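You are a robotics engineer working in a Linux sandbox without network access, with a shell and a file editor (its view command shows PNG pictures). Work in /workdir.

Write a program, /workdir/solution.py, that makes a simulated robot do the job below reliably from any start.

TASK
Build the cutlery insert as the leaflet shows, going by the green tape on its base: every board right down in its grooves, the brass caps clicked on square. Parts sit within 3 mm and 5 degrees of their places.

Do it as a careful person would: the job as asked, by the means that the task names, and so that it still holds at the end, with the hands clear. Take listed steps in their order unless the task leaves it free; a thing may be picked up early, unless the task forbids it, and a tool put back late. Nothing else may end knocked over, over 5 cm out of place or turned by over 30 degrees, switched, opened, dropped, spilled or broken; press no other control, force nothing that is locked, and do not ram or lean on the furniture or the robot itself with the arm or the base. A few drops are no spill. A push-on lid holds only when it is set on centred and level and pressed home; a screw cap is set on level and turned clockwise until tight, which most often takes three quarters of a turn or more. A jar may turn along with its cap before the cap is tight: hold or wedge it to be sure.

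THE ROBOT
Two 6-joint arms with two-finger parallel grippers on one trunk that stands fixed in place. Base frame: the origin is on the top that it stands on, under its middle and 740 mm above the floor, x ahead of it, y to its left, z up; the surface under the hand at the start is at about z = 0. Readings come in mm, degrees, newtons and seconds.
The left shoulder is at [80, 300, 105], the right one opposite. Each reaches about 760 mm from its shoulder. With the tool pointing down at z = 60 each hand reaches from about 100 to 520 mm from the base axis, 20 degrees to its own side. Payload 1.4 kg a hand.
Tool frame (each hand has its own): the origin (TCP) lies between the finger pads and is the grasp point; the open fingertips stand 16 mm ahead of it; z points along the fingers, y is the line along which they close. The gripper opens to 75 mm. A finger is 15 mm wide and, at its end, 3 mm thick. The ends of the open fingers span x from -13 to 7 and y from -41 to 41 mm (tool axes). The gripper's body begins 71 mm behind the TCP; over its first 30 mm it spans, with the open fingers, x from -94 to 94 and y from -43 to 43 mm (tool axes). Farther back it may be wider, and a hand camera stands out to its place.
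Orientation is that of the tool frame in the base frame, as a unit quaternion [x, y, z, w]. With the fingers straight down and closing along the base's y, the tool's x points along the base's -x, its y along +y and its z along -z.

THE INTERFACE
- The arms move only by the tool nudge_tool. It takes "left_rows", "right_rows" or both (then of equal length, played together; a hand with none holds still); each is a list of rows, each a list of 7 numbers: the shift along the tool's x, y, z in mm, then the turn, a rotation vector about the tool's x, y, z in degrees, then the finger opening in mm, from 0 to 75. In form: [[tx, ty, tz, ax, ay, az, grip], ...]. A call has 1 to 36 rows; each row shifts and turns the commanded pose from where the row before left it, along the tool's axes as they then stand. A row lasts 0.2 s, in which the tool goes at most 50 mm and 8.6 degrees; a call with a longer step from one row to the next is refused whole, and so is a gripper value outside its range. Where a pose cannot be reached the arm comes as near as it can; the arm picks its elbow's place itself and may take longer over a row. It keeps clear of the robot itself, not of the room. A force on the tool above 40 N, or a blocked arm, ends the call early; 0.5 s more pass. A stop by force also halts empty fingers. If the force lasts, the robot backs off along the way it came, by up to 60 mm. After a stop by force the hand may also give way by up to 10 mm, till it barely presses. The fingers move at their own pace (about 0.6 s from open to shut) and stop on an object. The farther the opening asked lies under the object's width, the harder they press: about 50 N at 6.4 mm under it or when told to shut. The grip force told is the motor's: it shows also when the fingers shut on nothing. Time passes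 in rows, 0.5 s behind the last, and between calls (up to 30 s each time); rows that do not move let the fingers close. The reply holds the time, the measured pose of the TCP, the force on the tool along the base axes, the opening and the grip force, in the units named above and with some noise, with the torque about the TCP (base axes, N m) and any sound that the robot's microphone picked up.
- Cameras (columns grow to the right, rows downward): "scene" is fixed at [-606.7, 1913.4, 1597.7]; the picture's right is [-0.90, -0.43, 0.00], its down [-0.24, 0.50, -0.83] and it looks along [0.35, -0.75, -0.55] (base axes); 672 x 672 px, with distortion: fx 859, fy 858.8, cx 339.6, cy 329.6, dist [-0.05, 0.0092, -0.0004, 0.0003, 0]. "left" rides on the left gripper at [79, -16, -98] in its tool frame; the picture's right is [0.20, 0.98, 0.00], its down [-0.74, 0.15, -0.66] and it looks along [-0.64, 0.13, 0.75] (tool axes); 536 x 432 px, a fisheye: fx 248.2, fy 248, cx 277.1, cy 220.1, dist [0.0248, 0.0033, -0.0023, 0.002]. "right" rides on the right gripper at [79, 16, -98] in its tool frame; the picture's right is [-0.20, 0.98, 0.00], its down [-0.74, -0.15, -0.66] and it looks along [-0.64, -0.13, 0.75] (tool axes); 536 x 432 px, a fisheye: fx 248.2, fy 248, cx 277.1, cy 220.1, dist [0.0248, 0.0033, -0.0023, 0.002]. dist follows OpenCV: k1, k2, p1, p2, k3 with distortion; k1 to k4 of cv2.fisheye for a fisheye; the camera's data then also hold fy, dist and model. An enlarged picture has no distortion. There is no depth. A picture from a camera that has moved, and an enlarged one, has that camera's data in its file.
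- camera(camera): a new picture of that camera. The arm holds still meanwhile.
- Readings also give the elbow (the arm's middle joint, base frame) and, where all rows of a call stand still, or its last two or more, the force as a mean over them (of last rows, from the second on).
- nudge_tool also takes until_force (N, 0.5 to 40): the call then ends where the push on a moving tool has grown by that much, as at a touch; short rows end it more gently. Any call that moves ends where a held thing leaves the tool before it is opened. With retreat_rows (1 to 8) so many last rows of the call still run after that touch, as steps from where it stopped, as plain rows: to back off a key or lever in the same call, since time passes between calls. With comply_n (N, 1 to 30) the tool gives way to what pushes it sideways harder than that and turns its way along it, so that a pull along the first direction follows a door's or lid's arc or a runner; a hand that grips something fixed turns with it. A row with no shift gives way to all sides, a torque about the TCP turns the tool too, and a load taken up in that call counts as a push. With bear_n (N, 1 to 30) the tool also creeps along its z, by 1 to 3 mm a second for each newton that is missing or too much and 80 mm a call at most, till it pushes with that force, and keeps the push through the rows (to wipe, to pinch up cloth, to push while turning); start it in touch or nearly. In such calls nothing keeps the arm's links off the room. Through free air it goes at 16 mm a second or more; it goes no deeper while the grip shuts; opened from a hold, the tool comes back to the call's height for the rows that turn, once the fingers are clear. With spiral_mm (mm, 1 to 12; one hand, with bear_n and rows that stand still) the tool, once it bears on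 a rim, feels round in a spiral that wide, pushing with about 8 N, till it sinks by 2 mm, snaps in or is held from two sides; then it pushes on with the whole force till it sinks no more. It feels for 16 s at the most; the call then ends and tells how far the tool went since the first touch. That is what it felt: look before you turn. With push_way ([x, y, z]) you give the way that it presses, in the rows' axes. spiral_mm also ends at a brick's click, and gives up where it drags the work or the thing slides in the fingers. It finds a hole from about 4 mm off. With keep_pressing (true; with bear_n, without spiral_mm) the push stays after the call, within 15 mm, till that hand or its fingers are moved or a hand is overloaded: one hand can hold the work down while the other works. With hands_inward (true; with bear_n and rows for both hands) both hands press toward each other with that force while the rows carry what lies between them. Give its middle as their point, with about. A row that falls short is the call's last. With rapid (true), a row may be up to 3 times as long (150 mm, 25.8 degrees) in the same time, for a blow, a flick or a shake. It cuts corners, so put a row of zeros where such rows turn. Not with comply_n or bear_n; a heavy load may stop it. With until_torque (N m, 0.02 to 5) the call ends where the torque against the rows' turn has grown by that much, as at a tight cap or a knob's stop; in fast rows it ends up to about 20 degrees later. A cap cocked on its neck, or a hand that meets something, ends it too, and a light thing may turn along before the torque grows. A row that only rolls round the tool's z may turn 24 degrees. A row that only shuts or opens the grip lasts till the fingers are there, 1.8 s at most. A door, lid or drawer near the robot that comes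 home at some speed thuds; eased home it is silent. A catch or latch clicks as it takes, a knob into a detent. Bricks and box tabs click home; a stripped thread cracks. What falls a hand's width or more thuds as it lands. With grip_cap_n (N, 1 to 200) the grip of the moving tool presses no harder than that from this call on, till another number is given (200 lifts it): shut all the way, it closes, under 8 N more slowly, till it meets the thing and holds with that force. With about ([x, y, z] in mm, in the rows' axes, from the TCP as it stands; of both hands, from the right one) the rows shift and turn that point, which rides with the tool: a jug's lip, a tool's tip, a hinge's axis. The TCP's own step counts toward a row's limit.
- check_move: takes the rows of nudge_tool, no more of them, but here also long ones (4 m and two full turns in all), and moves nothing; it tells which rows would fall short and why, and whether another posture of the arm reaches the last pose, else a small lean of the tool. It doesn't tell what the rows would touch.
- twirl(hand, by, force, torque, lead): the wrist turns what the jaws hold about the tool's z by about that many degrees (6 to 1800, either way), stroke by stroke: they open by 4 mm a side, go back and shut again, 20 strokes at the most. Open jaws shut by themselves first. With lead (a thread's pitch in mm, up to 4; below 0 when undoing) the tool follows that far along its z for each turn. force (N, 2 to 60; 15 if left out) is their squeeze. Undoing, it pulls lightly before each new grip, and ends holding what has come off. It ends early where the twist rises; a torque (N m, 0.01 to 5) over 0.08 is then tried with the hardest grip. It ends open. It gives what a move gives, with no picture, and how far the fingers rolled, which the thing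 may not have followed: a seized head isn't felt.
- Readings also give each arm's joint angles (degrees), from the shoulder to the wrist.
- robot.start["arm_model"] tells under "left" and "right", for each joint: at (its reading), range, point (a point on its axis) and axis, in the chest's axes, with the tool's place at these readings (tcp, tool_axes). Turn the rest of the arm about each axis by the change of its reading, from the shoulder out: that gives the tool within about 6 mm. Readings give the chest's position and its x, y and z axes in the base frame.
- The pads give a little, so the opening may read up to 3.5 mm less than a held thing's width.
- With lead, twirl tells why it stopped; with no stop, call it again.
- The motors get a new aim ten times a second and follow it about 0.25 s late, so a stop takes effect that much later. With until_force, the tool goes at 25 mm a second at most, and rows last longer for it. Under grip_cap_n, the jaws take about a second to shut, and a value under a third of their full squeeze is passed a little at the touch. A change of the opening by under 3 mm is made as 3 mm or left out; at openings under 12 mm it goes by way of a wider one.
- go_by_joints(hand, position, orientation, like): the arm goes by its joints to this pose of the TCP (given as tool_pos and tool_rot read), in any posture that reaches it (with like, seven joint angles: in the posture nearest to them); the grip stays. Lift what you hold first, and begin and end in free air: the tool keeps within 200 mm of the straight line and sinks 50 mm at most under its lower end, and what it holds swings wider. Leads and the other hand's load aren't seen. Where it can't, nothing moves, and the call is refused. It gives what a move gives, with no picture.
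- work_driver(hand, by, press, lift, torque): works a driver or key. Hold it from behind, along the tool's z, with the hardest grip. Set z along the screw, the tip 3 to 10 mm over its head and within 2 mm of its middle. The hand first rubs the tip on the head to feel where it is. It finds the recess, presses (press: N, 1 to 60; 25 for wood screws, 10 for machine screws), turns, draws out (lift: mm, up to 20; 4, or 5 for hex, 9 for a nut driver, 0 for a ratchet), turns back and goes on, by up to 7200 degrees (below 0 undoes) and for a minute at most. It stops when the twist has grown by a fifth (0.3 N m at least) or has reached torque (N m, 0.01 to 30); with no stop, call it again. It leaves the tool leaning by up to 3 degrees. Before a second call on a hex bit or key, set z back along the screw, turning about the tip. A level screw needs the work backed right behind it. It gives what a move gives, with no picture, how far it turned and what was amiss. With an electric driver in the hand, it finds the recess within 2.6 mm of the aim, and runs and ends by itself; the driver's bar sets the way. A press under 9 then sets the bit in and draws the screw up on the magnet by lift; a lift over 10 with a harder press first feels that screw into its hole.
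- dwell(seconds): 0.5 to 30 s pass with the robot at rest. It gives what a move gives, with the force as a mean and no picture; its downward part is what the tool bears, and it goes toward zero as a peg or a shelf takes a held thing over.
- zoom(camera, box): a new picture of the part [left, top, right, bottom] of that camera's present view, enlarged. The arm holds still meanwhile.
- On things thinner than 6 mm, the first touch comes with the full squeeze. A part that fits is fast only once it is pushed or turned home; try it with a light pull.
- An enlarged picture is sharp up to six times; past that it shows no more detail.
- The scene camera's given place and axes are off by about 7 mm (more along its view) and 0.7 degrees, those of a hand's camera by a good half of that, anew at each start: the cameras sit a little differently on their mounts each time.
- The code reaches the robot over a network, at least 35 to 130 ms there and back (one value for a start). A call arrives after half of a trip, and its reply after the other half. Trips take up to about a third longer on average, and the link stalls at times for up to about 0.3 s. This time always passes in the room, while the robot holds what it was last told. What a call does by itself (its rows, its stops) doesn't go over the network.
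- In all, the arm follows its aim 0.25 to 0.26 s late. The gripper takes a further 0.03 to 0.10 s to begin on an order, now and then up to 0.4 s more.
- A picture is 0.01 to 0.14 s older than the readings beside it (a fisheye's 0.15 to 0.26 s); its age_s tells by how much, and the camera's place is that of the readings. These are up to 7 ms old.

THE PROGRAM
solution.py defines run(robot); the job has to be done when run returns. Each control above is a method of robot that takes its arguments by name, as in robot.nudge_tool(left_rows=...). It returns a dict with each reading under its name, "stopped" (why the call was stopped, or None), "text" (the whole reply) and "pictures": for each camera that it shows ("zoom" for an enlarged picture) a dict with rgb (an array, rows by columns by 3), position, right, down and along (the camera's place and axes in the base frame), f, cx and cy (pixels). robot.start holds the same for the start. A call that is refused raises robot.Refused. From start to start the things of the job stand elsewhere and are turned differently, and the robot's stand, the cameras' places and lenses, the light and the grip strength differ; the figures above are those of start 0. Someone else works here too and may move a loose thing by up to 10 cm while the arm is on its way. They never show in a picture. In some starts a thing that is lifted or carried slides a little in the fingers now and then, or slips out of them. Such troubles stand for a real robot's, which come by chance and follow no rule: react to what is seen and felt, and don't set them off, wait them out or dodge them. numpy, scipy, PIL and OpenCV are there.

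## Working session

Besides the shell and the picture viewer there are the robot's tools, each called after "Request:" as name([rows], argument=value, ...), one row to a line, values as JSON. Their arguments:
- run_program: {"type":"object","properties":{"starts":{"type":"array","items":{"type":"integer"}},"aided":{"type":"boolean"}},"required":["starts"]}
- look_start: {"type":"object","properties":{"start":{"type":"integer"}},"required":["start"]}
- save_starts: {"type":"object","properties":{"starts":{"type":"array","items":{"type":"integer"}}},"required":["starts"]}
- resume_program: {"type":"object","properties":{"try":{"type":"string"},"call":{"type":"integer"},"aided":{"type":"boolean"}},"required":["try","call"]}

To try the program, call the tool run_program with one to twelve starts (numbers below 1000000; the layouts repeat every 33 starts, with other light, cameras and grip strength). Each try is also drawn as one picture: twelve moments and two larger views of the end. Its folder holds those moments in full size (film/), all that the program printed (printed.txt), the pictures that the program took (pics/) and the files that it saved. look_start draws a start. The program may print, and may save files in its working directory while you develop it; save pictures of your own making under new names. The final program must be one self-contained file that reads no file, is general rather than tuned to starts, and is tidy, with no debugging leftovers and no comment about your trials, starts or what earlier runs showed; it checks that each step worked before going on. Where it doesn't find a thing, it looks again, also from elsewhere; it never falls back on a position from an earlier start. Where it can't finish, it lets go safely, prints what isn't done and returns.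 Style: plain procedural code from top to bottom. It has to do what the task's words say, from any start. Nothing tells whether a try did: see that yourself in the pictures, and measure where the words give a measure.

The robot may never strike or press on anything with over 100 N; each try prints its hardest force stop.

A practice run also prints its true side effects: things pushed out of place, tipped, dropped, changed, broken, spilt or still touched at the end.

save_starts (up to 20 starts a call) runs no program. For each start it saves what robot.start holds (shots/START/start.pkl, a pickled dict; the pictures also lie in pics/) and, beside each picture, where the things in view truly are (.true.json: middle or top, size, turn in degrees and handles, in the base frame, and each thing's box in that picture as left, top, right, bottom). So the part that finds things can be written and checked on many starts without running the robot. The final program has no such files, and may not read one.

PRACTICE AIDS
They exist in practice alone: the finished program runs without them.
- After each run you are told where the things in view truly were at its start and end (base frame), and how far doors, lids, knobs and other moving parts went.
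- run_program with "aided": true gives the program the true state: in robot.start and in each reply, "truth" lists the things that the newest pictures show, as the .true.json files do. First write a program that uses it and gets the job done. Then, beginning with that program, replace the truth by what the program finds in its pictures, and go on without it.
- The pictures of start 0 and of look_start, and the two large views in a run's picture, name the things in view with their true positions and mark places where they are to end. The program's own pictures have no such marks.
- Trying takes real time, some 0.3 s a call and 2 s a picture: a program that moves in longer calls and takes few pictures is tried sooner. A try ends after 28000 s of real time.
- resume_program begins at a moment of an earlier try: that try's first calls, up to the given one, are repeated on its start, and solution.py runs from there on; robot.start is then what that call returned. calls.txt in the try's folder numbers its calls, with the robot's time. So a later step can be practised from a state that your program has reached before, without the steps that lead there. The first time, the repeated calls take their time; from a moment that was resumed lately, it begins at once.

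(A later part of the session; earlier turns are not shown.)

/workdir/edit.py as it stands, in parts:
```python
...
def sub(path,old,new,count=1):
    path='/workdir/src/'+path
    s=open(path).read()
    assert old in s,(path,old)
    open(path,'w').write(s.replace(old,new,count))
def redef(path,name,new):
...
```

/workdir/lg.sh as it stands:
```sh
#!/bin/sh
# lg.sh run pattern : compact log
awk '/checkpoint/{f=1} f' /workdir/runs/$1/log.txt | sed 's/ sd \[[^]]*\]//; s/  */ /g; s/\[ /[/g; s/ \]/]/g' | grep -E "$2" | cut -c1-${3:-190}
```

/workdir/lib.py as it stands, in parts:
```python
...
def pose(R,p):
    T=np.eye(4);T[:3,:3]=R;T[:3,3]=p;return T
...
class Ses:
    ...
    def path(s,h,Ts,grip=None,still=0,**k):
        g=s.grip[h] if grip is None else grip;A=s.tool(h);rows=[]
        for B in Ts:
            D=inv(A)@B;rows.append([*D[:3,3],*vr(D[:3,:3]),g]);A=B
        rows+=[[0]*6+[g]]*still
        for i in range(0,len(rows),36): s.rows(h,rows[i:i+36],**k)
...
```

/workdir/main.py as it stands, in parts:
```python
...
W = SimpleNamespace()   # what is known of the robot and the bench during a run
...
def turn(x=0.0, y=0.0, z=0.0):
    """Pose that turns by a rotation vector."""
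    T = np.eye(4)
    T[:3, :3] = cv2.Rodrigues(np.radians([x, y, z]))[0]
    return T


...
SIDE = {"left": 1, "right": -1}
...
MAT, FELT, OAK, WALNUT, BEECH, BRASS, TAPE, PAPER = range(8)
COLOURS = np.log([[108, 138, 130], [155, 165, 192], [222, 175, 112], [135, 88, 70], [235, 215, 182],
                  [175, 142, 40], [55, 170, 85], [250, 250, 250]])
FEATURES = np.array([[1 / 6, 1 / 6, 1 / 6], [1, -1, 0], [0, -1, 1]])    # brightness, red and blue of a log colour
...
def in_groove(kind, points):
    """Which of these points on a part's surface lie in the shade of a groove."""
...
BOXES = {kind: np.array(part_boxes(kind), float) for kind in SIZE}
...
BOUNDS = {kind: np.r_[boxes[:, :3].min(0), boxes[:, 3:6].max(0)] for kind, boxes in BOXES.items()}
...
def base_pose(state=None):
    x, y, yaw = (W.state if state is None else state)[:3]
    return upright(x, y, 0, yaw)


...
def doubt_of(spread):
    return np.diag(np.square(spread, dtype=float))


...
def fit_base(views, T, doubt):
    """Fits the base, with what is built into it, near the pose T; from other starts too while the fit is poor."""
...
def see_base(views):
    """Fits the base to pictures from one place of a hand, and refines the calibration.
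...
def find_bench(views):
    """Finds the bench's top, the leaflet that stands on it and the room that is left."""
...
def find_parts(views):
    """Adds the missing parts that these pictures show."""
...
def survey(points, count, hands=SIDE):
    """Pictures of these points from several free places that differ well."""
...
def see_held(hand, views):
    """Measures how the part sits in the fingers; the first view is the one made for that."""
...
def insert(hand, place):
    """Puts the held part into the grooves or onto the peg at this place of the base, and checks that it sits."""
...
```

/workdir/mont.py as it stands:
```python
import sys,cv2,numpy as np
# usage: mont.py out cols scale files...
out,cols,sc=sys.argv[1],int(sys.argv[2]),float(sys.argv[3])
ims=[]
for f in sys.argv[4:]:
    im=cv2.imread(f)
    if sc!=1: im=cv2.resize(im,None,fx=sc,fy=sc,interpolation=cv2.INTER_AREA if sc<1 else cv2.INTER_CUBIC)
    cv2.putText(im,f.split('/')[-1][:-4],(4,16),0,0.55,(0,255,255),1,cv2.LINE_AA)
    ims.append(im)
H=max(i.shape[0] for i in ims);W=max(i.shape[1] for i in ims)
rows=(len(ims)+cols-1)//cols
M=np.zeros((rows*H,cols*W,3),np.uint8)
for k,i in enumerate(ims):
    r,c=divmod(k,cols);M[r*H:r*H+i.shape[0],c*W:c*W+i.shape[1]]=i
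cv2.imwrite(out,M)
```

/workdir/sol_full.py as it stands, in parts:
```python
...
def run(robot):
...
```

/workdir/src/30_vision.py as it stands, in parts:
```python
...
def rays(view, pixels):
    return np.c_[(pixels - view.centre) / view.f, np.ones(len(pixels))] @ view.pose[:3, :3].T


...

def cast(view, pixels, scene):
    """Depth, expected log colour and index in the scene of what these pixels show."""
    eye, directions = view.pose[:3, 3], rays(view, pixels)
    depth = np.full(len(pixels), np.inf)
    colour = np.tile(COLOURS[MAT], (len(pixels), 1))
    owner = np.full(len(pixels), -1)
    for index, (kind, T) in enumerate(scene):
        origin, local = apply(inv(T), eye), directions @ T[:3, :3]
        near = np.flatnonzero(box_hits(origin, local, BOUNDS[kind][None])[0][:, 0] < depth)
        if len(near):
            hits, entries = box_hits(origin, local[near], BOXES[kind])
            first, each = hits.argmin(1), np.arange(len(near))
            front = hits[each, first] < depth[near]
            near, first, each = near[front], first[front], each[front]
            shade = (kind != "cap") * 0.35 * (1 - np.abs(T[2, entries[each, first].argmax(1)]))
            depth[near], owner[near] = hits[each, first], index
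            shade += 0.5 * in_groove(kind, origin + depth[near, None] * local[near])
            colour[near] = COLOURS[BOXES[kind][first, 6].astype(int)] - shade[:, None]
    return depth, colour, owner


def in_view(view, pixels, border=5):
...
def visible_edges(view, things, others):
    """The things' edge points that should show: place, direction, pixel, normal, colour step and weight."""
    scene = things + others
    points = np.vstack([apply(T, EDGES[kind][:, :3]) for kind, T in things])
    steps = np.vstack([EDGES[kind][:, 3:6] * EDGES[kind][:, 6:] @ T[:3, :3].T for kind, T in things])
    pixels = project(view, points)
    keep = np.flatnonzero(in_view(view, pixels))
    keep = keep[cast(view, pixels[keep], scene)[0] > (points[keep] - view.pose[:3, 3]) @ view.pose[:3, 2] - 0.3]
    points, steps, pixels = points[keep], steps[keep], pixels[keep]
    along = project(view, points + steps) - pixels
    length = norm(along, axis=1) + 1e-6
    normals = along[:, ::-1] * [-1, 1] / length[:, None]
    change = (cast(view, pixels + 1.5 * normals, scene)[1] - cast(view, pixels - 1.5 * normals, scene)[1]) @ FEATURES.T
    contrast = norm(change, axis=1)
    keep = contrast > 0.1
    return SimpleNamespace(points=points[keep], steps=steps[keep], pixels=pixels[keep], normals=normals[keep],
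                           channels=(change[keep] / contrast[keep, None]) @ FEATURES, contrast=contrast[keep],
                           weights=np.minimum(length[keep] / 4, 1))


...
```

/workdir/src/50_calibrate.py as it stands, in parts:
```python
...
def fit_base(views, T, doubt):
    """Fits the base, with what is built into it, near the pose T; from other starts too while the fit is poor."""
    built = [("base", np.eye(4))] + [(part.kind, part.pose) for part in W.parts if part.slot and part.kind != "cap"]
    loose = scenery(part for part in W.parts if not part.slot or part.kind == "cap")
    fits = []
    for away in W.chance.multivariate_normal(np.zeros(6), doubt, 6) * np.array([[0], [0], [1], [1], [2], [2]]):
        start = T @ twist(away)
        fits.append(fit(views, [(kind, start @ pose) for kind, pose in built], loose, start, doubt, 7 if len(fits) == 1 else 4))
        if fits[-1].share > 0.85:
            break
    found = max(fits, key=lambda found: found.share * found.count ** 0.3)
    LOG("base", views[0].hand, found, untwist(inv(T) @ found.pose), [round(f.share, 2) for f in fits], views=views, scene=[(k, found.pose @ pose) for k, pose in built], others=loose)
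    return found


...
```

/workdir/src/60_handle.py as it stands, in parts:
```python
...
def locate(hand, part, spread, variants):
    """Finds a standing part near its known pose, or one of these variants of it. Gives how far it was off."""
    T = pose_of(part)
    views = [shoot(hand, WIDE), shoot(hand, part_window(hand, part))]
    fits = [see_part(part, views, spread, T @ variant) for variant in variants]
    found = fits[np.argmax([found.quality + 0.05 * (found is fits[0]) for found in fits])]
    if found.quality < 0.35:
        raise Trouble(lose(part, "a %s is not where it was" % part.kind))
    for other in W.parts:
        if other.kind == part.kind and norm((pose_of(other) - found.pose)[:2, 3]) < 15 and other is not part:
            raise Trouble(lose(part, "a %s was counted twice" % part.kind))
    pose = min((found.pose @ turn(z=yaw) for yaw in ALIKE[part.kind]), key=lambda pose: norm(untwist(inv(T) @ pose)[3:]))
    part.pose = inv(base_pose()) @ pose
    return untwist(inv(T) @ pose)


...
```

View /tmp/m.jpg

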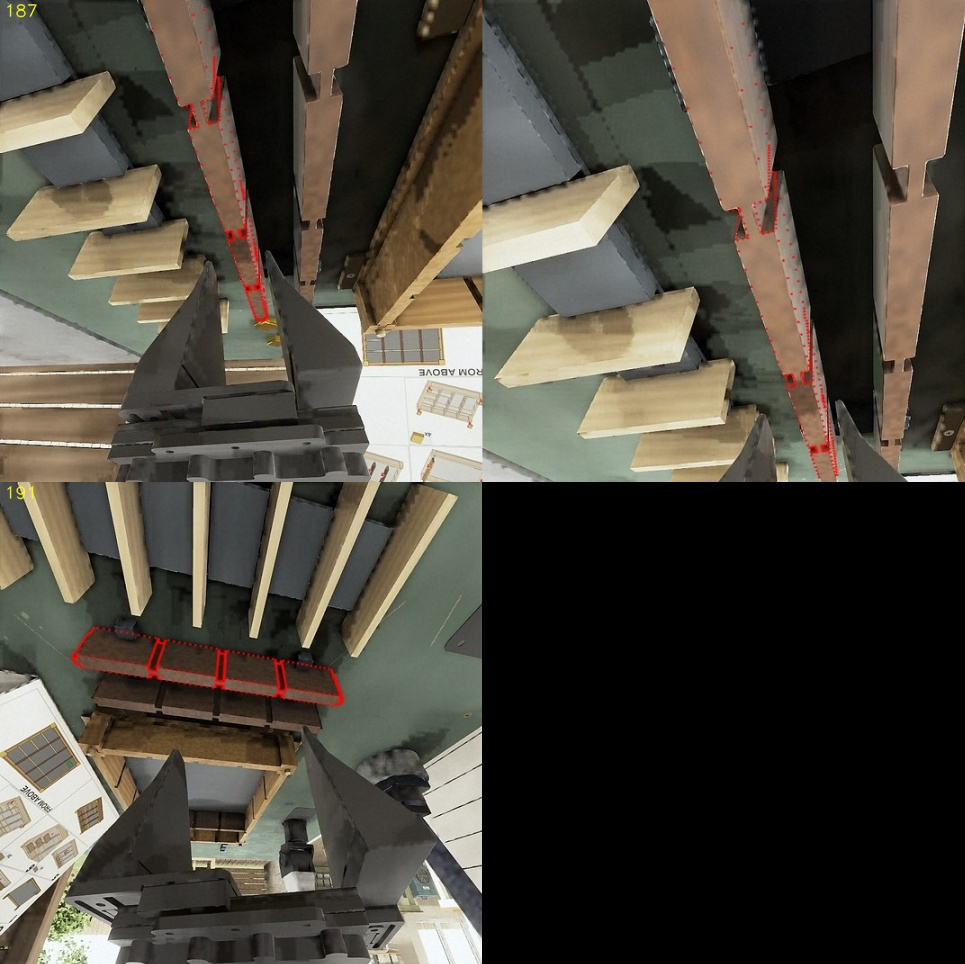

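```bash
cd /workdir; grep checkpoint runs/021_start3/log.txt; cat /tmp/t6.py; awk '{print $NF}' runs/021_start3/calls.txt | sort | uniq -c; awk '$1<=95' runs/021_start3/calls.txt | awk '{printf "%s:%s:%s ", $1,$2,substr($4,1,1)}'; echo; head -c 5000 runs/021_start3/log.txt | sed 's/ sd \[[^]]*\]//; s/  */ /g' | cut -c1-130 | head -60
```

```text
437  checkpoint 167 real 412
512  checkpoint 214 real 520
608  checkpoint 287 real 687
669  checkpoint 329 real 777
724  checkpoint 354 real 859
787  checkpoint 399 real 958
853  checkpoint 436 real 1071
883  checkpoint 447 real 1097
959  checkpoint 470 real 1166
import sys; sys.path.insert(0,'/workdir')
import main,pickle,cv2,numpy as np,dev,os,time
from main import *
os.chdir('/tmp/o');open('log.txt','w');dev.SAVE[0]=False
NAME={'long oak wall':'long wall','short oak wall':'short wall','walnut divider':'divider','beech slat':'slat','brass corner cap':'cap'}
for f in sys.argv[1:]:
    V,TR,Wd=pickle.load(open('/workdir/runs/%s/survey.pkl'%f,'rb'))
    vars(W).update(Wd);W.reading={};W.parts=[]
    dev.LOG('=====',f)
    t=time.time();find_bench(V);find_parts(V)
    b=[t for t in TR if 'base' in t['name']]
    B=upright(*b[0]['centre'][:2],0,0) if b else base_pose()
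    out=[]
    for p in W.parts:
        T=B@p.pose;c=[t for t in TR if NAME.get(t['name'])==p.kind]
        t0=min(c,key=lambda t:norm(T[:2,3]-t['centre'][:2]));m=90 if p.kind=='cap' else 180
        out.append('%s%.0f/%.0f%s'%(p.kind[0:2],norm(T[:2,3]-t0['centre'][:2]),abs((heading(T)-t0['yaw']+m/2)%m-m/2),'F' if 'wall' in p.kind and abs(heading(T))>90 else ''))
    print(f,'%.0fs'%(time.time()-t),{k:missing(k) for k in SIZE if missing(k)},*out)
      6 go_by_joints
    219 nudge_tool
    265 zoom
1:4.6:n 2:5.4:g 3:12.4:n 4:13.2:g 5:18.2:n 6:18.3:z 7:21.9:n 8:21.9:z 9:25.6:n 10:25.6:z 11:29.2:n 12:29.4:z 13:33.0:n 14:33.0:z 15:36.6:n 16:36.7:z 17:44.6:n 18:44.6:z 19:48.2:n 20:48.3:z 21:51.9:n 22:52.0:z 23:55.6:n 24:55.6:z 25:59.3:n 26:59.3:z 27:63.0:n 28:63.1:z 29:67.7:n 30:72.7:n 31:72.8:z 32:76.4:n 33:76.5:z 34:80.1:n 35:80.1:z 36:83.7:n 37:83.8:z 38:87.4:n 39:87.5:z 40:91.1:n 41:91.1:z 42:99.0:n 43:99.0:z 44:102.6:n 45:102.7:z 46:106.3:n 47:106.4:z 48:110.0:n 49:110.0:z 50:113.7:n 51:113.7:z 52:117.3:n 53:117.4:z 54:130.9:n 55:137.9:n 56:138.0:z 57:142.8:n 58:142.8:z 59:147.1:n 60:147.2:z 61:152.9:n 62:153.0:z 63:157.6:n 64:157.7:z 65:161.9:n 66:161.9:z 67:165.4:n 68:166.8:n 69:166.8:z 70:166.9:z 71:168.7:n 72:168.8:z 73:168.9:z 74:171.9:n 75:173.3:n 76:173.4:z 77:173.5:z 78:175.3:n 79:175.4:z 80:175.5:z 81:183.8:n 82:186.9:n 83:194.9:n 84:198.0:n 85:198.1:z 86:201.1:n 87:201.2:z 88:205.8:n 89:205.8:z 90:211.4:n 91:211.5:z 92:214.7:n 93:214.8:z 94:221.0:n 95:221.1:z 
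117 base right share 0.88 n 513 [-1.11 0.92 3.46 0.46 -0.32 -1.64] [(0.88)]
117 base left share 0.83 n 518 [ 0.48 -1.33 1.61 0.32 0.04 -0.21] [(0.8), (0.8), (0.81), (0.79), (0.76), (0.83)]
117 base right share 0.86 n 298 [-1.53 1.09 3.12 0.56 -0.43 0.1 ] [(0.86)]
117 base left share 0.82 n 304 [-2.81 0.96 3.37 0.54 -0.29 0.61] [(0.82), (0.8), (0.6), (0.61), (0.57), (0.69)]
117 base left share 0.92 n 420 [ 0.56 4.3 -4.57 1.05 -0.58 0.56] [(0.92)]
117 base left share 0.91 n 360 [ 1.25 5.08 -1.8 0.65 -0.14 -0.24] [(0.91)]
117 base right share 0.93 n 525 [ 0.56 11.7 4.7 1.22 -0.31 0.26] [(0.93)]
117 base left share 0.85 n 401 [ 2.33 6.21 -7.22 1.23 0. 0.35] [(0.84), (0.85), (0.81), (0.84), (0.84), (0.84)]
117 base left share 0.84 n 287 [ 0.72 8.45 -6.55 1.63 1.38 0.22] [(0.81), (0.81), (0.78), (0.81), (0.84), (0.77)]
117 leaflet share 0.77 n 316 [532.47 129.68 -1.02] -1.43 [(0.77), (0.22), (0.2), (0.14)]
147 base left share 0.91 n 400 [-2.42 1.55 -1.99 0.29 0.29 -0.13] [(0.91)]
147 base left share 0.90 n 495 [-1.99 -4.11 -0.56 -0.66 0.47 0.07] [(0.9)]
147 base left share 0.89 n 578 [-0.63 -1.45 1.12 -0.58 0.45 0.22] [(0.89)]
162 base left share 0.86 n 553 [-2.04 -0. -0.37 0.34 0.14 0.07] [(0.86)]
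162 base left share 0.93 n 446 [-1.22 -1.3 -0.14 -0.23 0.17 0.01] [(0.93)]
162 base left share 0.90 n 584 [-0.38 -1.57 0.43 -0.49 0.29 0.14] [(0.9)]
167 tip [275.25 273.63]
167 tip [317.39 276.62]
169 tip [289.24 269.9 ]
169 tip [304.94 269.81]
169 fingers left [ 3.19 -3.64 -5.85] 0.44
173 tip [274.58 274.42]
173 tip [317.22 277.15]
175 tip [287.17 269.85]
175 tip [301.65 270.28]
175 fingers left [ 3.27 -3.64 -5.88] 0.49
206 base right share 0.88 n 486 [-1.44 0.31 -0.41 -0.06 -0.09 0.15] [(0.88)]
206 base right share 0.90 n 530 [ 1.32 2.89 2.71 0.38 -0.28 0.12] [(0.9)]
206 base right share 0.89 n 559 [ 4.67 0.07 1.86 0.52 -0.38 -0.15] [(0.89)]
221 base right share 0.90 n 531 [ 1.19 0.53 1.16 0.2 -0.12 -0.09] [(0.9)]
221 base right share 0.88 n 525 [-0.92 1.85 0.05 0.11 -0.1 0.03] [(0.88)]
221 base right share 0.90 n 549 [ 0.25 1.04 1.39 0.34 -0.23 0.02] [(0.9)]
225 tip [248. 238.9]
225 tip [253.88 236.19]
227 tip [251.93 229.3 ]
227 tip [254.05 233.17]
227 fingers right [-3.5 0.83 -1.96] 0.25
231 tip [248.53 238.36]
231 tip [258.06 234.66]
233 tip [251.55 229.13]
233 tip [257.54 231.81]
233 fingers right [-3.08 0.72 -2.75] 0.35
246 base scene share 0.82 n 563 [ 15.67 -20.29 6.98 0.09 -0.19 -2.28] [(0.82), (0.82), (0.82), (0.82), (0.82), (0.82)]
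246 leaflet share 0.79 n 248 [534.25 133.39 0.53] -0.08 [(0.79), (0.32), (0.19), (0.1)]
246 candidate long wall 0.97667557
246 part long wall share 0.53 n 120 0.43 [ 0.36 1.53 0.17 0.11 -0.05 0.65]
246 part long wall share 0.64 n 150 0.61 [-2.54 -0.47 1.09 -0.59 0.16 0.12]
246 part long wall share 0.49 n 78 0.60 [-6.04 3. -0.58 0.58 -0.03 0.07]
246 part long wall share 0.51 n 107 0.06 [ 0.13 -1.6 0.32 -0.01 0.02 0.61]
246 part long wall share 0.56 n 147 0.26 [ 2.65 0.49 1.15 0.53 -0.13 0.11]
246 part long wall share 0.34 n 48 0.20 [ 3.98 1.25 0.05 -0.24 -0.05 -1.54]
246 confirm long wall [356. 428.] 1.65 [353.47 427.45 53.09] 1.77 hue 0.35 [[(0.32), (0.47), (0.35)], [(0.17), (0.27), (0.15)]]
246 candidate long wall 0.8274108
246 part long wall share 0.73 n 166 0.80 [-0.22 -4.89 1.79 -0.53 -0.38 0.49]
246 part long wall share 0.70 n 155 0.64 [-1.73 -3.37 0.9 -0.03 0.04 0.1 ]
246 part long wall share 0.62 n 131 0.57 [-3.88 2.11 -2.69 0.35 0.16 0.63]
246 part long wall share 0.66 n 144 0.01 [-1.7 4.9 0.92 0.52 0.06 0.5 ]
246 part long wall share 0.61 n 153 0.25 [ 1.58 3.27 0.67 -0.02 -0.1 0.1
```

```bash
mkdir -p /tmp/o; cd /tmp/o; cat > /tmp/p1.py <<'E'
import sys; sys.path.insert(0,'/workdir')
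import main,pickle,cv2,numpy as np,dev,os,time,cProfile,pstats
from main import *
dev.SAVE[0]=False
V,TR,Wd=pickle.load(open('/workdir/runs/021_start3/dump/survey.pkl','rb'))
vars(W).update(Wd);W.parts=[]
def a():
    find_bench(V);find_parts(V)
cProfile.run('a()','/tmp/pr');pstats.Stats('/tmp/pr').sort_stats('tottime').print_stats(12)
V,TR,Wd=pickle.load(open('/workdir/runs/021_start3/dump/look831.pkl','rb'))
vars(W).update(Wd)
hand=[h for h in SIDE if W.held[h]][0]
def b():
    see_base(V[:2]);fit_base(V[2:],W.seen,doubt_of((0.7, 0.7, 0.3, 0.1, 0.1, 0.2)));see_held(hand,V)
cProfile.run('b()','/tmp/pr');pstats.Stats('/tmp/pr').sort_stats('tottime').print_stats(12)
E
python /tmp/p1.py | grep -v '^$' | cut -c1-150; python -c "import numpy,cv2,scipy;print(numpy.__version__,cv2.__version__,scipy.__version__,cv2.getNumThreads())"
```

```text
Wed Dec 30 10:22:32 2026    /tmp/pr
         2375227 function calls (2372679 primitive calls) in 30.663 seconds
   Ordered by: internal time
   List reduced from 348 to 12 due to restriction <12>
   ncalls  tottime  percall  cumtime  percall filename:lineno(function)
      333   10.876    0.033   10.876    0.033 {filter2D}
      933    2.753    0.003    2.753    0.003 {GaussianBlur}
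    75136    2.468    0.000    2.468    0.000 {method 'reduce' of 'numpy.ufunc' objects}
        2    1.639    0.820    7.294    3.647 /workdir/main.py:948(carve)
      360    1.125    0.003    2.352    0.007 /workdir/main.py:917(from_above)
      360    1.054    0.003    1.054    0.003 {warpPerspective}
    27657    0.864    0.000    2.037    0.000 /workdir/main.py:346(box_hits)
      165    0.753    0.005    1.345    0.008 /workdir/main.py:883(tints)
      438    0.693    0.002    0.693    0.002 {built-in method scipy.ndimage._nd_image.min_or_max_filter1d}
    46235    0.673    0.000    0.673    0.000 {method 'astype' of 'numpy.ndarray' objects}
        6    0.673    0.112   11.834    1.972 /workdir/main.py:986(blocks)
      698    0.601    0.001    3.284    0.005 /workdir/main.py:402(edge_profiles)
Wed Dec 30 10:22:36 2026    /tmp/pr
         377345 function calls (377309 primitive calls) in 3.614 seconds
   Ordered by: internal time
   List reduced from 294 to 12 due to restriction <12>
   ncalls  tottime  percall  cumtime  percall filename:lineno(function)
    14162    1.447    0.000    1.447    0.000 {method 'reduce' of 'numpy.ufunc' objects}
     6327    0.605    0.000    2.076    0.000 /workdir/main.py:346(box_hits)
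       90    0.270    0.003    0.270    0.003 {GaussianBlur}
      270    0.238    0.001    2.658    0.010 /workdir/main.py:355(cast)
       87    0.136    0.002    0.571    0.007 /workdir/main.py:402(edge_profiles)
      267    0.075    0.000    0.075    0.000 {remap}
     8019    0.059    0.000    0.059    0.000 {method 'astype' of 'numpy.ndarray' objects}
       90    0.050    0.001    2.781    0.031 /workdir/main.py:382(visible_edges)
     5652    0.043    0.000    0.046    0.000 /workdir/main.py:48(apply)
       14    0.038    0.003    3.527    0.252 /workdir/main.py:435(fit)
2.3.5 4.12.0 1.16.1 2
```

```bash
cd /workdir; cp -r src src_021; cat > /tmp/e.py <<'E'
import sys; sys.path.insert(0,'/workdir')
from edit import *
redef('30_vision.py','box_hits','''
def box_hits(origin, inverses, boxes):
    """Depths at which rays meet boxes (boxes by rays), and enter their three slabs. Takes 1 / direction, as 3 by n."""
    a, b = ((ends - origin).T[:, :, None] * inverses[:, None] for ends in (boxes[:, :3], boxes[:, 3:6]))
    entries = np.minimum(a, b)
    entry = entries.max(0)
    return np.where((entry <= np.maximum(a, b).min(0)) & (entry > 0), entry, np.inf), entries
''')
redef('30_vision.py','cast','''
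def cast(view, pixels, scene):
    """Depth, expected log colour and index in the scene of what these pixels show."""
    eye, directions = view.pose[:3, 3], rays(view, pixels).T
    depth = np.full(len(pixels), np.inf)
    colour = np.tile(COLOURS[MAT], (len(pixels), 1))
    owner = np.full(len(pixels), -1)
    for index, (kind, T) in enumerate(scene):
        origin, local = (eye - T[:3, 3]) @ T[:3, :3], T[:3, :3].T @ directions + 1e-12
        near = np.flatnonzero(box_hits(origin, 1 / local, BOUNDS[kind][None])[0][0] < depth)
        if len(near):
            hits, entries = box_hits(origin, 1 / local.take(near, 1), BOXES[kind])
            first, each = hits.argmin(0), np.arange(len(near))
            front = hits[first, each] < depth[near]
            near, first, each = near[front], first[front], each[front]
            shade = (kind != "cap") * 0.35 * (1 - np.abs(T[2, entries[:, first, each].argmax(0)]))
            depth[near], owner[near] = hits[first, each], index
            shade += 0.5 * in_groove(kind, origin + (depth[near] * local[:, near]).T)
            colour[near] = COLOURS[BOXES[kind][first, 6].astype(int)] - shade[:, None]
    return depth, colour, owner
''')
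sub('30_vision.py','''    change = (cast(view, pixels + 1.5 * normals, scene)[1] - cast(view, pixels - 1.5 * normals, scene)[1]) @ FEATURES.T
''','''    ahead, behind = np.split(cast(view, np.vstack([pixels + 1.5 * normals, pixels - 1.5 * normals]), scene)[1], 2)
    change = (ahead - behind) @ FEATURES.T
''')
sub('50_calibrate.py','''        if fits[-1].share > 0.85:
''','''        if fits[-1].share > (0.86, 0.8, 0.76, 0.73, 0.7, 0)[len(fits) - 1] - 0.1 * (views[0].hand == "scene"):
''')
sub('60_handle.py','''    part.pose = inv(base_pose()) @ pose
''','''    pose = pose @ turn(x=-np.degrees(np.arcsin(pose[2, 1])))
    part.pose = inv(base_pose()) @ pose
''')
E
python /tmp/e.py; sh build.sh; cd /tmp/o; python /tmp/p1.py | grep -v '^$' | cut -c1-150 | tail -16; grep -h " base " /workdir/runs/021_start*/log.txt | awk '/checkpoint/{f=1} {print}' | grep -v scene | sed 's/.*\] \[(/(/' | awk 'NF>1' | tr -d '()[],' | awk '{m=0;for(i=1;i<=NF;i++)if($i>m)m=$i; if(m-$1>0.04)print}'
```

```text
         79086 function calls (79050 primitive calls) in 0.908 seconds
   Ordered by: internal time
   List reduced from 304 to 12 due to restriction <12>
   ncalls  tottime  percall  cumtime  percall filename:lineno(function)
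       37    0.160    0.004    0.160    0.004 {GaussianBlur}
       74    0.103    0.001    0.335    0.005 /workdir/main.py:354(cast)
       34    0.077    0.002    0.313    0.009 /workdir/main.py:402(edge_profiles)
     1719    0.069    0.000    0.168    0.000 /workdir/main.py:346(box_hits)
     5157    0.066    0.000    0.066    0.000 /workdir/main.py:348(<genexpr>)
      108    0.048    0.000    0.048    0.000 {remap}
     4078    0.038    0.000    0.038    0.000 {method 'reduce' of 'numpy.ufunc' objects}
        5    0.027    0.005    0.803    0.161 /workdir/main.py:435(fit)
       37    0.023    0.001    0.397    0.011 /workdir/main.py:381(visible_edges)
      950    0.021    0.000    0.021    0.000 {method 'astype' of 'numpy.ndarray' objects}
       37    0.016    0.000    0.016    0.000 {built-in method numpy._core._multiarray_umath.c_einsum}
0.77 0.77 0.77 0.77 0.33 0.82
```

Request:
run_program(starts=[0,5], aided=true)

```text
start 0: the program crashed; ended at 840 s after 453 calls; force stops 0; side effects: none; picture: runs/022_start0/film.png
truly, at the start (base frame, mm): long oak wall middle [365.0, 112.0, 29.0], turned 0.0 degrees; short oak wall middle [320.0, 198.0, 29.0], turned 0.0 degrees; long oak wall middle [365.0, 155.0, 29.0], turned 0.0 degrees; short oak wall middle [320.0, 241.0, 29.0], turned 0.0 degrees; walnut divider middle [476.0, 375.0, 23.0], turned 176.0 degrees; walnut divider middle [320.0, -412.0, 27.0], turned 0.0 degrees; walnut divider middle [102.0, -555.0, 23.0], turned 88.0 degrees; beech slat middle [210.0, -545.0, 27.0], turned -90.0 degrees; beech slat middle [254.0, -545.0, 27.0], turned -90.0 degrees; beech slat middle [298.0, -545.0, 27.0], turned -90.0 degrees; beech slat middle [342.0, -545.0, 27.0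], turned -90.0 degrees; beech slat middle [386.0, -545.0, 27.0], turned -90.0 degrees; beech slat middle [430.0, -545.0, 27.0], turned -90.0 degrees; beech slat middle [474.0, -545.0, 27.0], turned -90.0 degrees; brass corner cap middle [645.0, 171.0, 6.0], turned 170.0 degrees; brass corner cap middle [507.0, 251.0, 6.0], turned -67.0 degrees
truly, at the end (base frame, mm): long oak wall middle [468.0, -150.0, 33.0], turned 90.0 degrees; short oak wall middle [341.0, 38.0, 33.0], turned 180.0 degrees; long oak wall middle [212.0, -150.0, 33.0], turned -90.0 degrees; short oak wall middle [339.0, -338.0, 33.0], turned 0.0 degrees; walnut divider middle [476.0, 375.0, 23.0], turned 176.0 degrees; walnut divider middle [320.0, -412.0, 27.0], turned 0.0 degrees; walnut divider middle [339.0, -244.0, 31.0], turned 180.0 degrees; beech slat middle [210.0, -545.0, 27.0], turned -90.0 degrees; beech slat middle [254.0, -545.0, 27.0], turned -90.0 degrees; beech slat middle [298.0, -545.0, 27.0], turned -90.0 degrees; beech slat middle [342.0, -545.0, 27.0], turned -90.0 degrees; beech slat middle [386.0, -545.0, 27.0], turned -90.0 degrees; beech slat middle [430.0, -545.0, 27.0], turned -90.0 degrees; beech slat middle [474.0, -545.0, 27.0], turned -90.0 degrees; brass corner cap middle [645.0, 171.0, 6.0], turned 170.0 degrees; brass corner cap middle [507.0, 251.0, 6.0], turned -67.0 degrees
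a divider is not where it was
a divider is not where it was
a divider is not where it was
Traceback (most recent call last):
  File "solution.py", line 13, in run
    build()
    ~~~~~^^
  File "/workdir/main.py", line 1616, in build
    advance(step)
    ~~~~~~~^^^^^^
  File "/workdir/main.py", line 1585, in advance
    pick(plan.hand, plan.part, plan.grip, plan.lean)
    ~~~~^^^^^^^^^^^^^^^^^^^^^^^^^^^^^^^^^^^^^^^^^^^^
  File "/workdir/main.py", line 1321, in pick
    if norm(locate(hand, part, (2, 2, 1, 0.5, 0.5, 1), [np.eye(4)])[:2]) < 4:
            ~~~~~~^^^^^^^^^^^^^^^^^^^^^^^^^^^^^^^^^^^^^^^^^^^^^^^^^
  File "/workdir/main.py", line 1222, in locate
    raise Trouble(lose(part, "a %s is not where it was" % part.kind))
main.Trouble: a divider is not where it was

start 5: the program crashed; ended at 543 s after 210 calls; force stops 0; side effects: none; picture: runs/022_start5/film.png
truly, at the start (base frame, mm): long oak wall middle [365.0, 312.0, 29.0], turned 0.0 degrees; short oak wall middle [320.0, 398.0, 29.0], turned 0.0 degrees; long oak wall middle [365.0, 355.0, 29.0], turned 0.0 degrees; short oak wall middle [320.0, 441.0, 29.0], turned 0.0 degrees; walnut divider middle [413.0, 559.0, 23.0], turned -31.0 degrees; walnut divider middle [95.0, -50.0, 23.0], turned 89.0 degrees; walnut divider middle [370.0, -474.0, 23.0], turned 6.0 degrees; beech slat middle [210.0, -345.0, 27.0], turned -90.0 degrees; beech slat middle [254.0, -345.0, 27.0], turned -90.0 degrees; beech slat middle [298.0, -345.0, 27.0], turned -90.0 degrees; beech slat middle [342.0, -345.0, 27.0], turned -90.0 degrees; beech slat middle [386.0, -345.0, 27.0], turned -90.0 degrees; beech slat middle [430.0, -345.0, 27.0], turned -90.0 degrees; beech slat middle [474.0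, -345.0, 27.0], turned -90.0 degrees; brass corner cap middle [499.0, 456.0, 6.0], turned 72.0 degrees; brass corner cap middle [639.0, 412.0, 6.0], turned -144.0 degrees
truly, at the end (base frame, mm): long oak wall middle [365.0, 312.0, 29.0], turned 0.0 degrees; short oak wall middle [320.0, 398.0, 29.0], turned 0.0 degrees; long oak wall middle [365.0, 355.0, 29.0], turned 0.0 degrees; short oak wall middle [320.0, 441.0, 29.0], turned 0.0 degrees; walnut divider middle [413.0, 559.0, 23.0], turned -31.0 degrees; walnut divider middle [95.0, -50.0, 23.0], turned 89.0 degrees; walnut divider middle [370.0, -474.0, 23.0], turned 6.0 degrees; beech slat middle [210.0, -345.0, 27.0], turned -90.0 degrees; beech slat middle [254.0, -345.0, 27.0], turned -90.0 degrees; beech slat middle [298.0, -345.0, 27.0], turned -90.0 degrees; beech slat middle [342.0, -345.0, 27.0], turned -90.0 degrees; beech slat middle [386.0, -345.0, 27.0], turned -90.0 degrees; beech slat middle [430.0, -345.0, 27.0], turned -90.0 degrees; beech slat middle [474.0, -345.0, 27.0], turned -90.0 degrees; brass corner cap middle [499.0, 456.0, 6.0], turned 72.0 degrees; brass corner cap middle [639.0, 412.0, 6.0], turned -144.0 degrees
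Traceback (most recent call last):
  File "solution.py", line 11, in run
    search(SIZE)
    ~~~~~~^^^^^^
  File "/workdir/main.py", line 1176, in search
    views = survey(points, count)
  File "/workdir/main.py", line 1128, in survey
    return [look_from(hand, q) for hand, q in sorted(chosen, key=lambda each: (each[0], each[1][0]))]
            ~~~~~~~~~^^^^^^^^^
  File "/workdir/main.py", line 1107, in look_from
    travel(hand, tool_at(hand, q), 75)
    ~~~~~~^^^^^^^^^^^^^^^^^^^^^^^^^^^^
  File "/workdir/main.py", line 704, in travel
    aims = [command(hand, q) for q in route(hand, T)] + (dither(hand, T) if exact else [])
                                      ~~~~~^^^^^^^^^
  File "/workdir/main.py", line 698, in route
    raise Trouble("no free way for the %s hand" % hand)
main.Trouble: no free way for the right hand
```

```bash
cd /workdir; ./lg.sh 022_start0 "plan|RETRY|TROUBLE|STOP|check|search|part divider" 170 | tail -48; echo; grep -E "confirm|search|route|leaflet|fingers" runs/022_start5/log.txt | sed 's/ sd \[[^]]*\]//; s/  */ /g' | cut -c1-200
```

```text
429 check [0.7 1.35 1.66] 0.63 true [468, -150, 33] y90.0 t0
429 checkpoint 230 real 469
429 plan short wall [337.08 226.78 54.77] left grip [-30. 0. -22.] -18.00 lean 0 to [0. 40. 58.] -60.00 cost 3.12 113.10
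491 checkpoint 256 real 548
491 plan short wall [342.58 -125.06 58.] right grip [14. 0. -22.] -6.00 lean 0 to [0. -188. 58.] 0.00 cost 1.94 1.66
554 check [0.27 1.18 1.02] 0.28 true [339, -338, 33] y0.0 t0
554 checkpoint 295 real 628
554 plan short wall [338.04 186.57 53.57] left grip [14. 0. -22.] -6.00 lean 0 to [-186.44 274.63 50.] -90.00 cost 1.74 108.75
610 checkpoint 321 real 698
610 plan short wall [169.92 120.43 50.] right grip [-14. 0. -22.] -14.00 lean 0 to [0. 188. 58.] 180.00 cost 1.64 5.13
686 check [0.41 0.77 0.68] 0.32 true [341, 38, 33] y180.0 t0
686 checkpoint 372 real 814
686 plan divider [305.56 -426.07 49.17] right grip [-14. 0. -22.] -6.00 lean 0 to [0. -94. 54.] 180.00 cost 1.51 1.71
696 [166] part divider share 0.74 n 338 0.38 [0.97 1.29 1.04 4.31 -0.26 0.13]
696 [167] part divider share 0.66 n 237 0.31 [0.96 1.47 0.87 4.27 0.1 0.16]
696 [168] part divider share 0.66 n 294 0.25 [0.56 1.2 0.36 4.34 0.22 0.1]
700 [169] part divider share 0.33 n 150 0.23 [0.28 -0.71 0.14 0.18 -0.11 0.15]
700 TROUBLE a divider is not where it was
704 checkpoint 381 real 830
704 search ['divider'] [304.51 -427.31 50.21] 4
724 [170] part divider share 0.81 n 211 0.78 [0.15 1.6 2.37 -0.73 -0.01 0.3]
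724 [171] part divider share 0.78 n 177 0.83 [1.1 2.38 2.08 -0.38 -0.25 0.16]
724 [172] part divider share 0.48 n 105 0.57 [1.14 2.01 2.05 -0.02 -0.37 -0.09]
724 plan divider [74.87 -563.9 47.15] right grip [-14. 0. -22.] -6.00 lean 0 to [0. -94. 54.] 180.00 cost 1.54 1.71
736 [173] part divider share 0.87 n 384 0.57 [4.77 -0.31 1.82 4.78 1.11 -0.53]
736 [174] part divider share 0.61 n 213 0.50 [4.82 -0.73 0.91 0.28 0.73 -0.53]
736 [175] part divider share 0.69 n 315 0.23 [0.49 0.82 -1.66 4.5 -0.35 -0.64]
740 [176] part divider share 0.60 n 271 0.55 [-0.24 -0.45 -0.08 0.56 0.1 0.01]
788 [198] part divider share 0.43 n 233 0.43 [0.16 0.06 -0.06 0.13 -0.21 0.04]
788 check [0.33 0.26 0.53] 0.26 true [339, -244, 31] y180.0 t0
788 checkpoint 430 real 953
788 plan divider [303.78 -427.45 50.37] right grip [-14. 0. -22.] -6.00 lean 0 to [0. 0. 54.] 180.00 cost 1.48 1.79
794 [199] part divider share 0.63 n 183 0.42 [-0.71 -0.7 0.62 3.58 -0.48 -0.37]
794 [200] part divider share 0.67 n 242 0.36 [-0.8 -1.02 0.44 4.35 0.02 -0.34]
794 [201] part divider share 0.66 n 301 0.23 [-1.13 -0.21 -0.32 4.38 -0.17 -0.4]
798 [202] part divider share 0.36 n 164 0.24 [-0.07 -0.31 0.24 0.13 -0.07 0.08]
798 TROUBLE a divider is not where it was
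802 checkpoint 439 real 968
802 search ['divider'] [304.52 -426.79 50.98] 4
828 [203] part divider share 0.49 n 111 0.56 [-0.47 1.2 2.41 -0.07 -0.03 0.12]
828 [204] part divider share 0.71 n 165 0.81 [0.22 1.55 2.47 -0.25 -0.21 0.33]
828 [205] part divider share 0.42 n 82 0.42 [1.9 1.05 1.51 0.13 -0.06 -0.24]
828 plan divider [303.7 -427.53 50.47] right grip [-14. 0. -22.] -6.00 lean 0 to [0. 0. 54.] 180.00 cost 1.48 1.79
836 [206] part divider share 0.75 n 341 0.41 [-1.07 -0.78 0.67 3.98 -0.57 -0.4]
836 [207] part divider share 0.66 n 239 0.35 [-1.17 -1.16 0.48 3.94 -0.02 -0.4]
836 [208] part divider share 0.68 n 305 0.26 [-0.67 -0.37 0.58 3.98 -0.71 -0.41]
840 [209] part divider share 0.37 n 167 0.30 [0.55 -0.39 0.42 0.1 -0.13 0.1]
840 TROUBLE a divider is not where it was

120 leaflet share 0.62 n 195 [534.78 60.06 -0.09] 9.72 [(0.62), (0.36), (0.21), (0.1)]
165 fingers left [-3.19 3.49 -5.63] 0.21
170 fingers left [-3.16 3.46 -5.65] 0.19
226 fingers right [ 7.59 -0.81 -4.7 ] 0.38
232 fingers right [ 7.53 -0.82 -4.66] 0.39
243 leaflet share 0.71 n 249 [538.86 60.96 1.62] 9.61 [(0.71), (0.36), (0.21), (0.12)]
243 confirm long wall [350. 372.] 1.65 [347.97 370.29 51.87] 1.96 hue 0.30 [[(0.63), (0.55), (0.42)], [(0.37), (0.25), (0.24)]]
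243 confirm long wall [352. 324.] 1.65 [352.16 326.47 52.75] 2.24 hue 0.32 [[(0.65), (0.77), (0.55)], [(0.28), (0.51), (0.3)]]
243 confirm short wall [302. 412.] 0.00 [299.4 413.23 52.41] 2.10 hue 0.29 [[(0.5), (0.64), (0.71)], [(0.32), (0.22), (0.31)]]
243 confirm short wall [386. 574.] 150.62 [384.92 575.28 50.76] 150.60 hue 0.57 [[(0.67), (0.78), (0.61)], [(0.6), (0.61), (0.54)]]
243 confirm short wall [298. 452.] 0.00 [300.44 454.66 53.6 ] 1.60 hue 0.30 [[(0.5), (0.78), (0.74)], [(0.21), (0.39), (0.57)]]
243 confirm divider [386. 574.] 150.60 [389.1 576.43 45.5 ] 150.39 hue 0.55 [[(0.77), (0.8), (0.85)]]
243 confirm divider [ 384. -466.] 7.17 [ 384.09 -464.29 45.33] 7.86 hue 0.56 [[(0.68), (0.77), (0.75)]]
243 confirm divider [ 96. -52.] 90.84 [ 91.65 -47.66 42.77] 91.12 hue 0.52 [[(0.81), (0.79), (0.93)]]
243 confirm slat [ 480. -334.] 94.38 [ 482.36 -332.76 48.65] 92.26 hue 0.21 [[(1.0), (0.64), (0.43)]]
243 confirm slat [ 438. -336.] 94.38 [ 438.62 -334.43 48.18] 92.08 hue 0.23 [[(1.0), (0.66), (0.4)]]
243 confirm slat [ 220. -344.] 94.38 [ 219.19 -342.81 47.9 ] 92.10 hue 0.24 [[(0.97), (0.52), (0.5)]]
243 confirm slat [ 448. -130.] 6.74 [ 438.74 -133.16 47.89] 4.11 hue 0.35 [[(0.07), (0.18), (0.11)]]
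243 confirm slat [774. 348.] 94.38 [776.37 338.08 48.96] 94.49 hue 0.41 [[(0.0), (0.0), (0.0)]]
243 confirm slat [ 394. -338.] 94.38 [ 394.71 -338.55 48.38] 92.15 hue 0.19 [[(0.6), (0.62), (0.6)]]
243 confirm slat [ 240. -140.] 0.00 [ 241.2 -139.28 48.32] 0.19 hue 0.36 [[(0.23), (0.32), (0.3)]]
243 confirm slat [ -52. -406.] 101.12 [ -51.98 -406.09 48. ] 101.12 hue 0.00 [[(0.0), (0.0), (0.0)]]
243 confirm slat [ 796. -294.] 101.12 [ 796.05 -294.22 47.97] 100.81 hue 0.43 [[(0.05), (0.08), (0.0)]]
243 confirm slat [ -56. -200.] 80.90 [ -56.02 -200.11 48. ] 80.90 hue 0.00 [[(0.0), (0.0), (0.0)]]
243 confirm slat [462. 352.] 0.00 [463.75 352.76 48.03] 1.40 hue 0.36 [[(0.11), (0.15), (0.15)]]
243 confirm slat [-64. 102.] 87.64 [-64. 102.02 48. ] 87.64 hue 0.00 [[(0.0), (0.0), (0.0)]]
243 confirm slat [202. 224.] 80.90 [202.18 230.44 48.17] 81.90 hue 0.35 [[(0.12), (0.02), (0.22)]]
243 confirm cap [616. 436.] 30.00 [615.47 436.15 11.39] 37.29 hue 0.23 [[(0.82), (0.65), (0.47)], [(0.79), (0.64), (0.91)], [(0.23), (0.33), (0.1)], [(0.41), (0.38), (0.21)]]
243 confirm cap [ 592. -272.] 60.00 [ 593.97 -271.58 11.9 ] 58.52 hue 0.23 [[(1.0), (0.77), (0.91)], [(0.43), (0.62), (0.64)], [(0.19), (0.34), (0.11)], [(0.54), (0.56), (0.84)]]
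243 confirm cap [ 512. -180.] 0.00 [ 513.05 -181.26 12.01] 15.43 hue 0.21 [[(0.8), (0.85), (0.11)], [(0.85), (0.9), (0.03)], [(0.19), (0.19), (0.08)], [(0.27), (0.22), (0.03)]]
243 confirm cap [778. 244.] 0.00 [776.87 243.46 11.71] 45.50 hue -0.04 [[0.0, 0.0, 0.0], [0.0, (0.15), 0.0], [0.0, (0.18), 0.0], [0.0, 0.0, 0.0]]
243 confirm cap [-58. -98.] 30.00 [-58. -98. 12.] 30.00 hue 0.00 [[0.0, 0.0, 0.0], [0.0, 0.0, 0.0], [0.0, 0.0, 0.0], [0.0, 0.0, 0.0]]
243 confirm cap [212. 266.] 60.00 [208.41 263.23 11.58] 127.83 hue 0.35 [[(0.0), (0.01), (0.0)], [(0.03), (0.02), (0.0)], [(0.0), (0.11), (0.01)], [(0.05), (0.03), (0.07)]]
243 confirm cap [-66. 126.] 30.00 [-66. 126. 12.] 30.00 hue 0.00 [[0.0, 0.0, 0.0], [0.0, 0.0, 0.0], [0.0, 0.0, 0.0], [0.0, 0.0, 0.0]]
243 confirm cap [-66. 80.] 0.00 [-66. 80. 12.] 0.00 hue 0.00 [[0.0, 0.0, 0.0], [0.0, 0.0, 0.0], [0.0, 0.0, 0.0], [0.0, 0.0, 0.0]]
243 confirm cap [414. 272.] 30.00 [414.65 260.75 12.26] 95.37 hue 0.34 [[(0.01), (0.01), (0.01)], [(0.0), (0.0), (0.0)], [(0.03), (0.02), (0.06)], [(0.08), (0.12), (0.18)]]
243 confirm cap [ 494. -116.] 60.00 [ 484.98 -112.4 11.8 ] 58.41 hue 0.36 [[(0.0), (0.17), (0.0)], [(0.07), (0.0), (0.0)], [(0.04), (0.05), (0.0)], [(0.0), (0.02), (0.0)]]
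243 search {'long wall': (363, 12, 50), 'short wall': (243, 12, 50), 'divider': (251, 12, 46), 'slat': (89, 6, 46), 'cap': (28, 28, 12)} None 10
328 confirm slat [ 350. -344.] 94.38 [ 353.17 -337.27 49.11] 91.18 hue 0.27 [[(0.3), (0.63), (0.2)]]
328 confirm slat [ 256. -344.] 87.64 [ 257.06 -349.63 48.3 ] 90.62 hue 0.28 [[(0.28), (0.0), (0.0)]]
328 confirm slat [-74. 412.] 107.87 [-74.06 412.36 48.37] 107.73 hue 0.36 [[(0.01), (0.0), (0.0)]]
328 confirm slat [226. 624.] 6.74 [225.88 623.99 48. ] 6.74 hue 0.00 [[(0.0), (0.0), (0.0)]]
328 confirm slat [ 462. -324.] 94.38 [ 467.37 -319.69 48.63] 94.54 hue 0.31 [[(0.17), (0.07), (0.02)]]
328 confirm slat [ 794. -366.] 101.12 [ 794. -366.01 48. ] 101.12 hue 0.00 [[(0.0), (0.0), (0.0)]]
328 confirm slat [ 302. -350.] 87.64 [ 308.68 -337.06 49.89] 91.48 hue 0.25 [[(0.29), (0.58), (0.04)]]
328 confirm cap [ 424. -400.] 60.00 [ 425.06 -399.65 12.08] 60.06 hue 0.28 [[(0.0), (0.0), (0.01)], [(0.0), (0.0), (0.0)], [(0.0), (0.0), (0.0)], [(0.0), (0.0), (0.0)]]
328 confirm cap [550. 390.] 30.00 [547.66 393.83 12.01] 31.20 hue 0.33 [[(0.38), 0.0, 0.0], [(0.09), 0.0, 0.0], [(0.11), 0.0, 0.0], [(0.05), 0.0, 0.0]]
328 confirm cap [ 68. 104.] 0.00 [ 65.57 101.6 11.8 ] 44.98 hue 0.56 [[(0.0), 0.0, 0.0], [(0.01), 0.0, 0.0], [(0.01), 0.0, 0.0], [(0.01), 0.0, 0.0]]
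328 confirm cap [554. 338.] 0.00 [550.74 342.73 11.87] 19.00 hue 0.29 [[(0.05), (0.0), (0.0)], [(0.23), (0.0), (0.0)], [(0.08), (0.0), (0.0)], [(0.02), (0.0), (0.0)]]
328 confirm cap [ 496. -106.] 60.00 [ 494.65 -106.36 11.82] 127.04 hue 0.35 [[(0.0), (0.07), (0.0)], [(0.01), (0.07), (0.0)], [(0.0), (0.07), (0.0)], [(0.07), (0.12), (0.0)]]
328 confirm cap [ 374. -400.] 60.00 [ 368.41 -399.7 11.23] 83.07 hue 0.32 [[(0.0), (0.0), (0.02)], [(0.23), (0.0), (0.03)], [(0.08), (0.0), 0.0], [(0.0), (0.05), (0.03)]]
328 confirm cap [ 188. -104.] 30.00 [ 197.42 -101.1 11.77] 92.62 hue 0.33 [[(0.0), (0.0), (0.0)], [(0.0), (0.0), (0.0)], [(0.0), (0.0), (0.0)], [(0.0), (0.08), (0.0)]]
328 search {'long wall': (363, 12, 50), 'short wall': (243, 12, 50), 'divider': (251, 12, 46), 'slat': (89, 6, 46), 'cap': (28, 28, 12)} None 14
422 route right 21 -1.17 31 [ 71.8 29.6 60.3 62. 104.7 -0.3] [ 72. -25. 105. 84. 90. -45.]
430 confirm cap [ 506. -118.] 0.00 [ 500.74 -119.12 11.65] 17.15 hue 0.30 [[(0.27), (0.0), (0.0)], [(0.53), (0.0), (0.0)], [(0.0), (0.0), (0.0)], [(0.07), (0.0), (0.0)]]
430 confirm cap [412. 488.] 60.00 [413.12 484.83 11.8 ] 82.90 hue 0.39 [[(0.02), 0.0, 0.0], [(0.32), 0.0, 0.0], [(0.21), 0.0, 0.0], [(0.01), 0.0, 0.0]]
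430 confirm cap [772. 336.] 30.00 [772. 335.99 12. ] 30.00 hue -0.41 [[(0.0), 0.0, 0.0], [(0.0), 0.0, 0.0], [0.0, 0.0, 0.0], [0.0, 0.0, 0.0]]
430 confirm cap [ 272. -372.] 60.00 [ 273.11 -373.28 12.16] 85.61 hue 0.32 [[(0.0), (0.08), (0.0)], [(0.02), (0.14), (0.09)], [(0.04), (0.05), (0.02)], [(0.01), (0.03), (0.0)]]
430 confirm cap [556. 332.] 0.00 [554.8 337.06 11.92] 2.32 hue 0.34 [[(0.27), (0.37), (0.01)], [(0.14), (0.02), (0.03)], [(0.1), (0.05), (0.03)], [(0.03), (0.07), (0.04)]]
430 confirm cap [710. 232.] 0.00 [710. 232. 12.] 0.00 hue 0.19 [[0.0, 0.0, 0.0], [(0.0), 0.0, 0.0], [(0.0), 0.0, 0.0], [0.0, 0.0, 0.0]]
430 confirm cap [412. 274.] 60.00 [411.32 273.06 11.73] 104.85 hue 0.27 [[(0.0), (0.0), (0.0)], [(0.0), (0.01), (0.02)], [(0.0), (0.02), (0.02)], [(0.0), (0.0), (0.0)]]
430 search {'long wall': (363, 12, 50), 'short wall': (243, 12, 50), 'divider': (251, 12, 46), 'slat': (89, 6, 46), 'cap': (28, 28, 12)} None 20
543 route right 21 -37.97 33 [ 71.9 0. 75.4 83.6 104.9 -0.4] [72. 30. 60. 62. 75. 90.]
```

```bash
cd /workdir; python mont.py /tmp/m.jpg 1 1 runs/022_start0/ov/166.jpg runs/022_start0/ov/169.jpg
```

```text
(no output)
```

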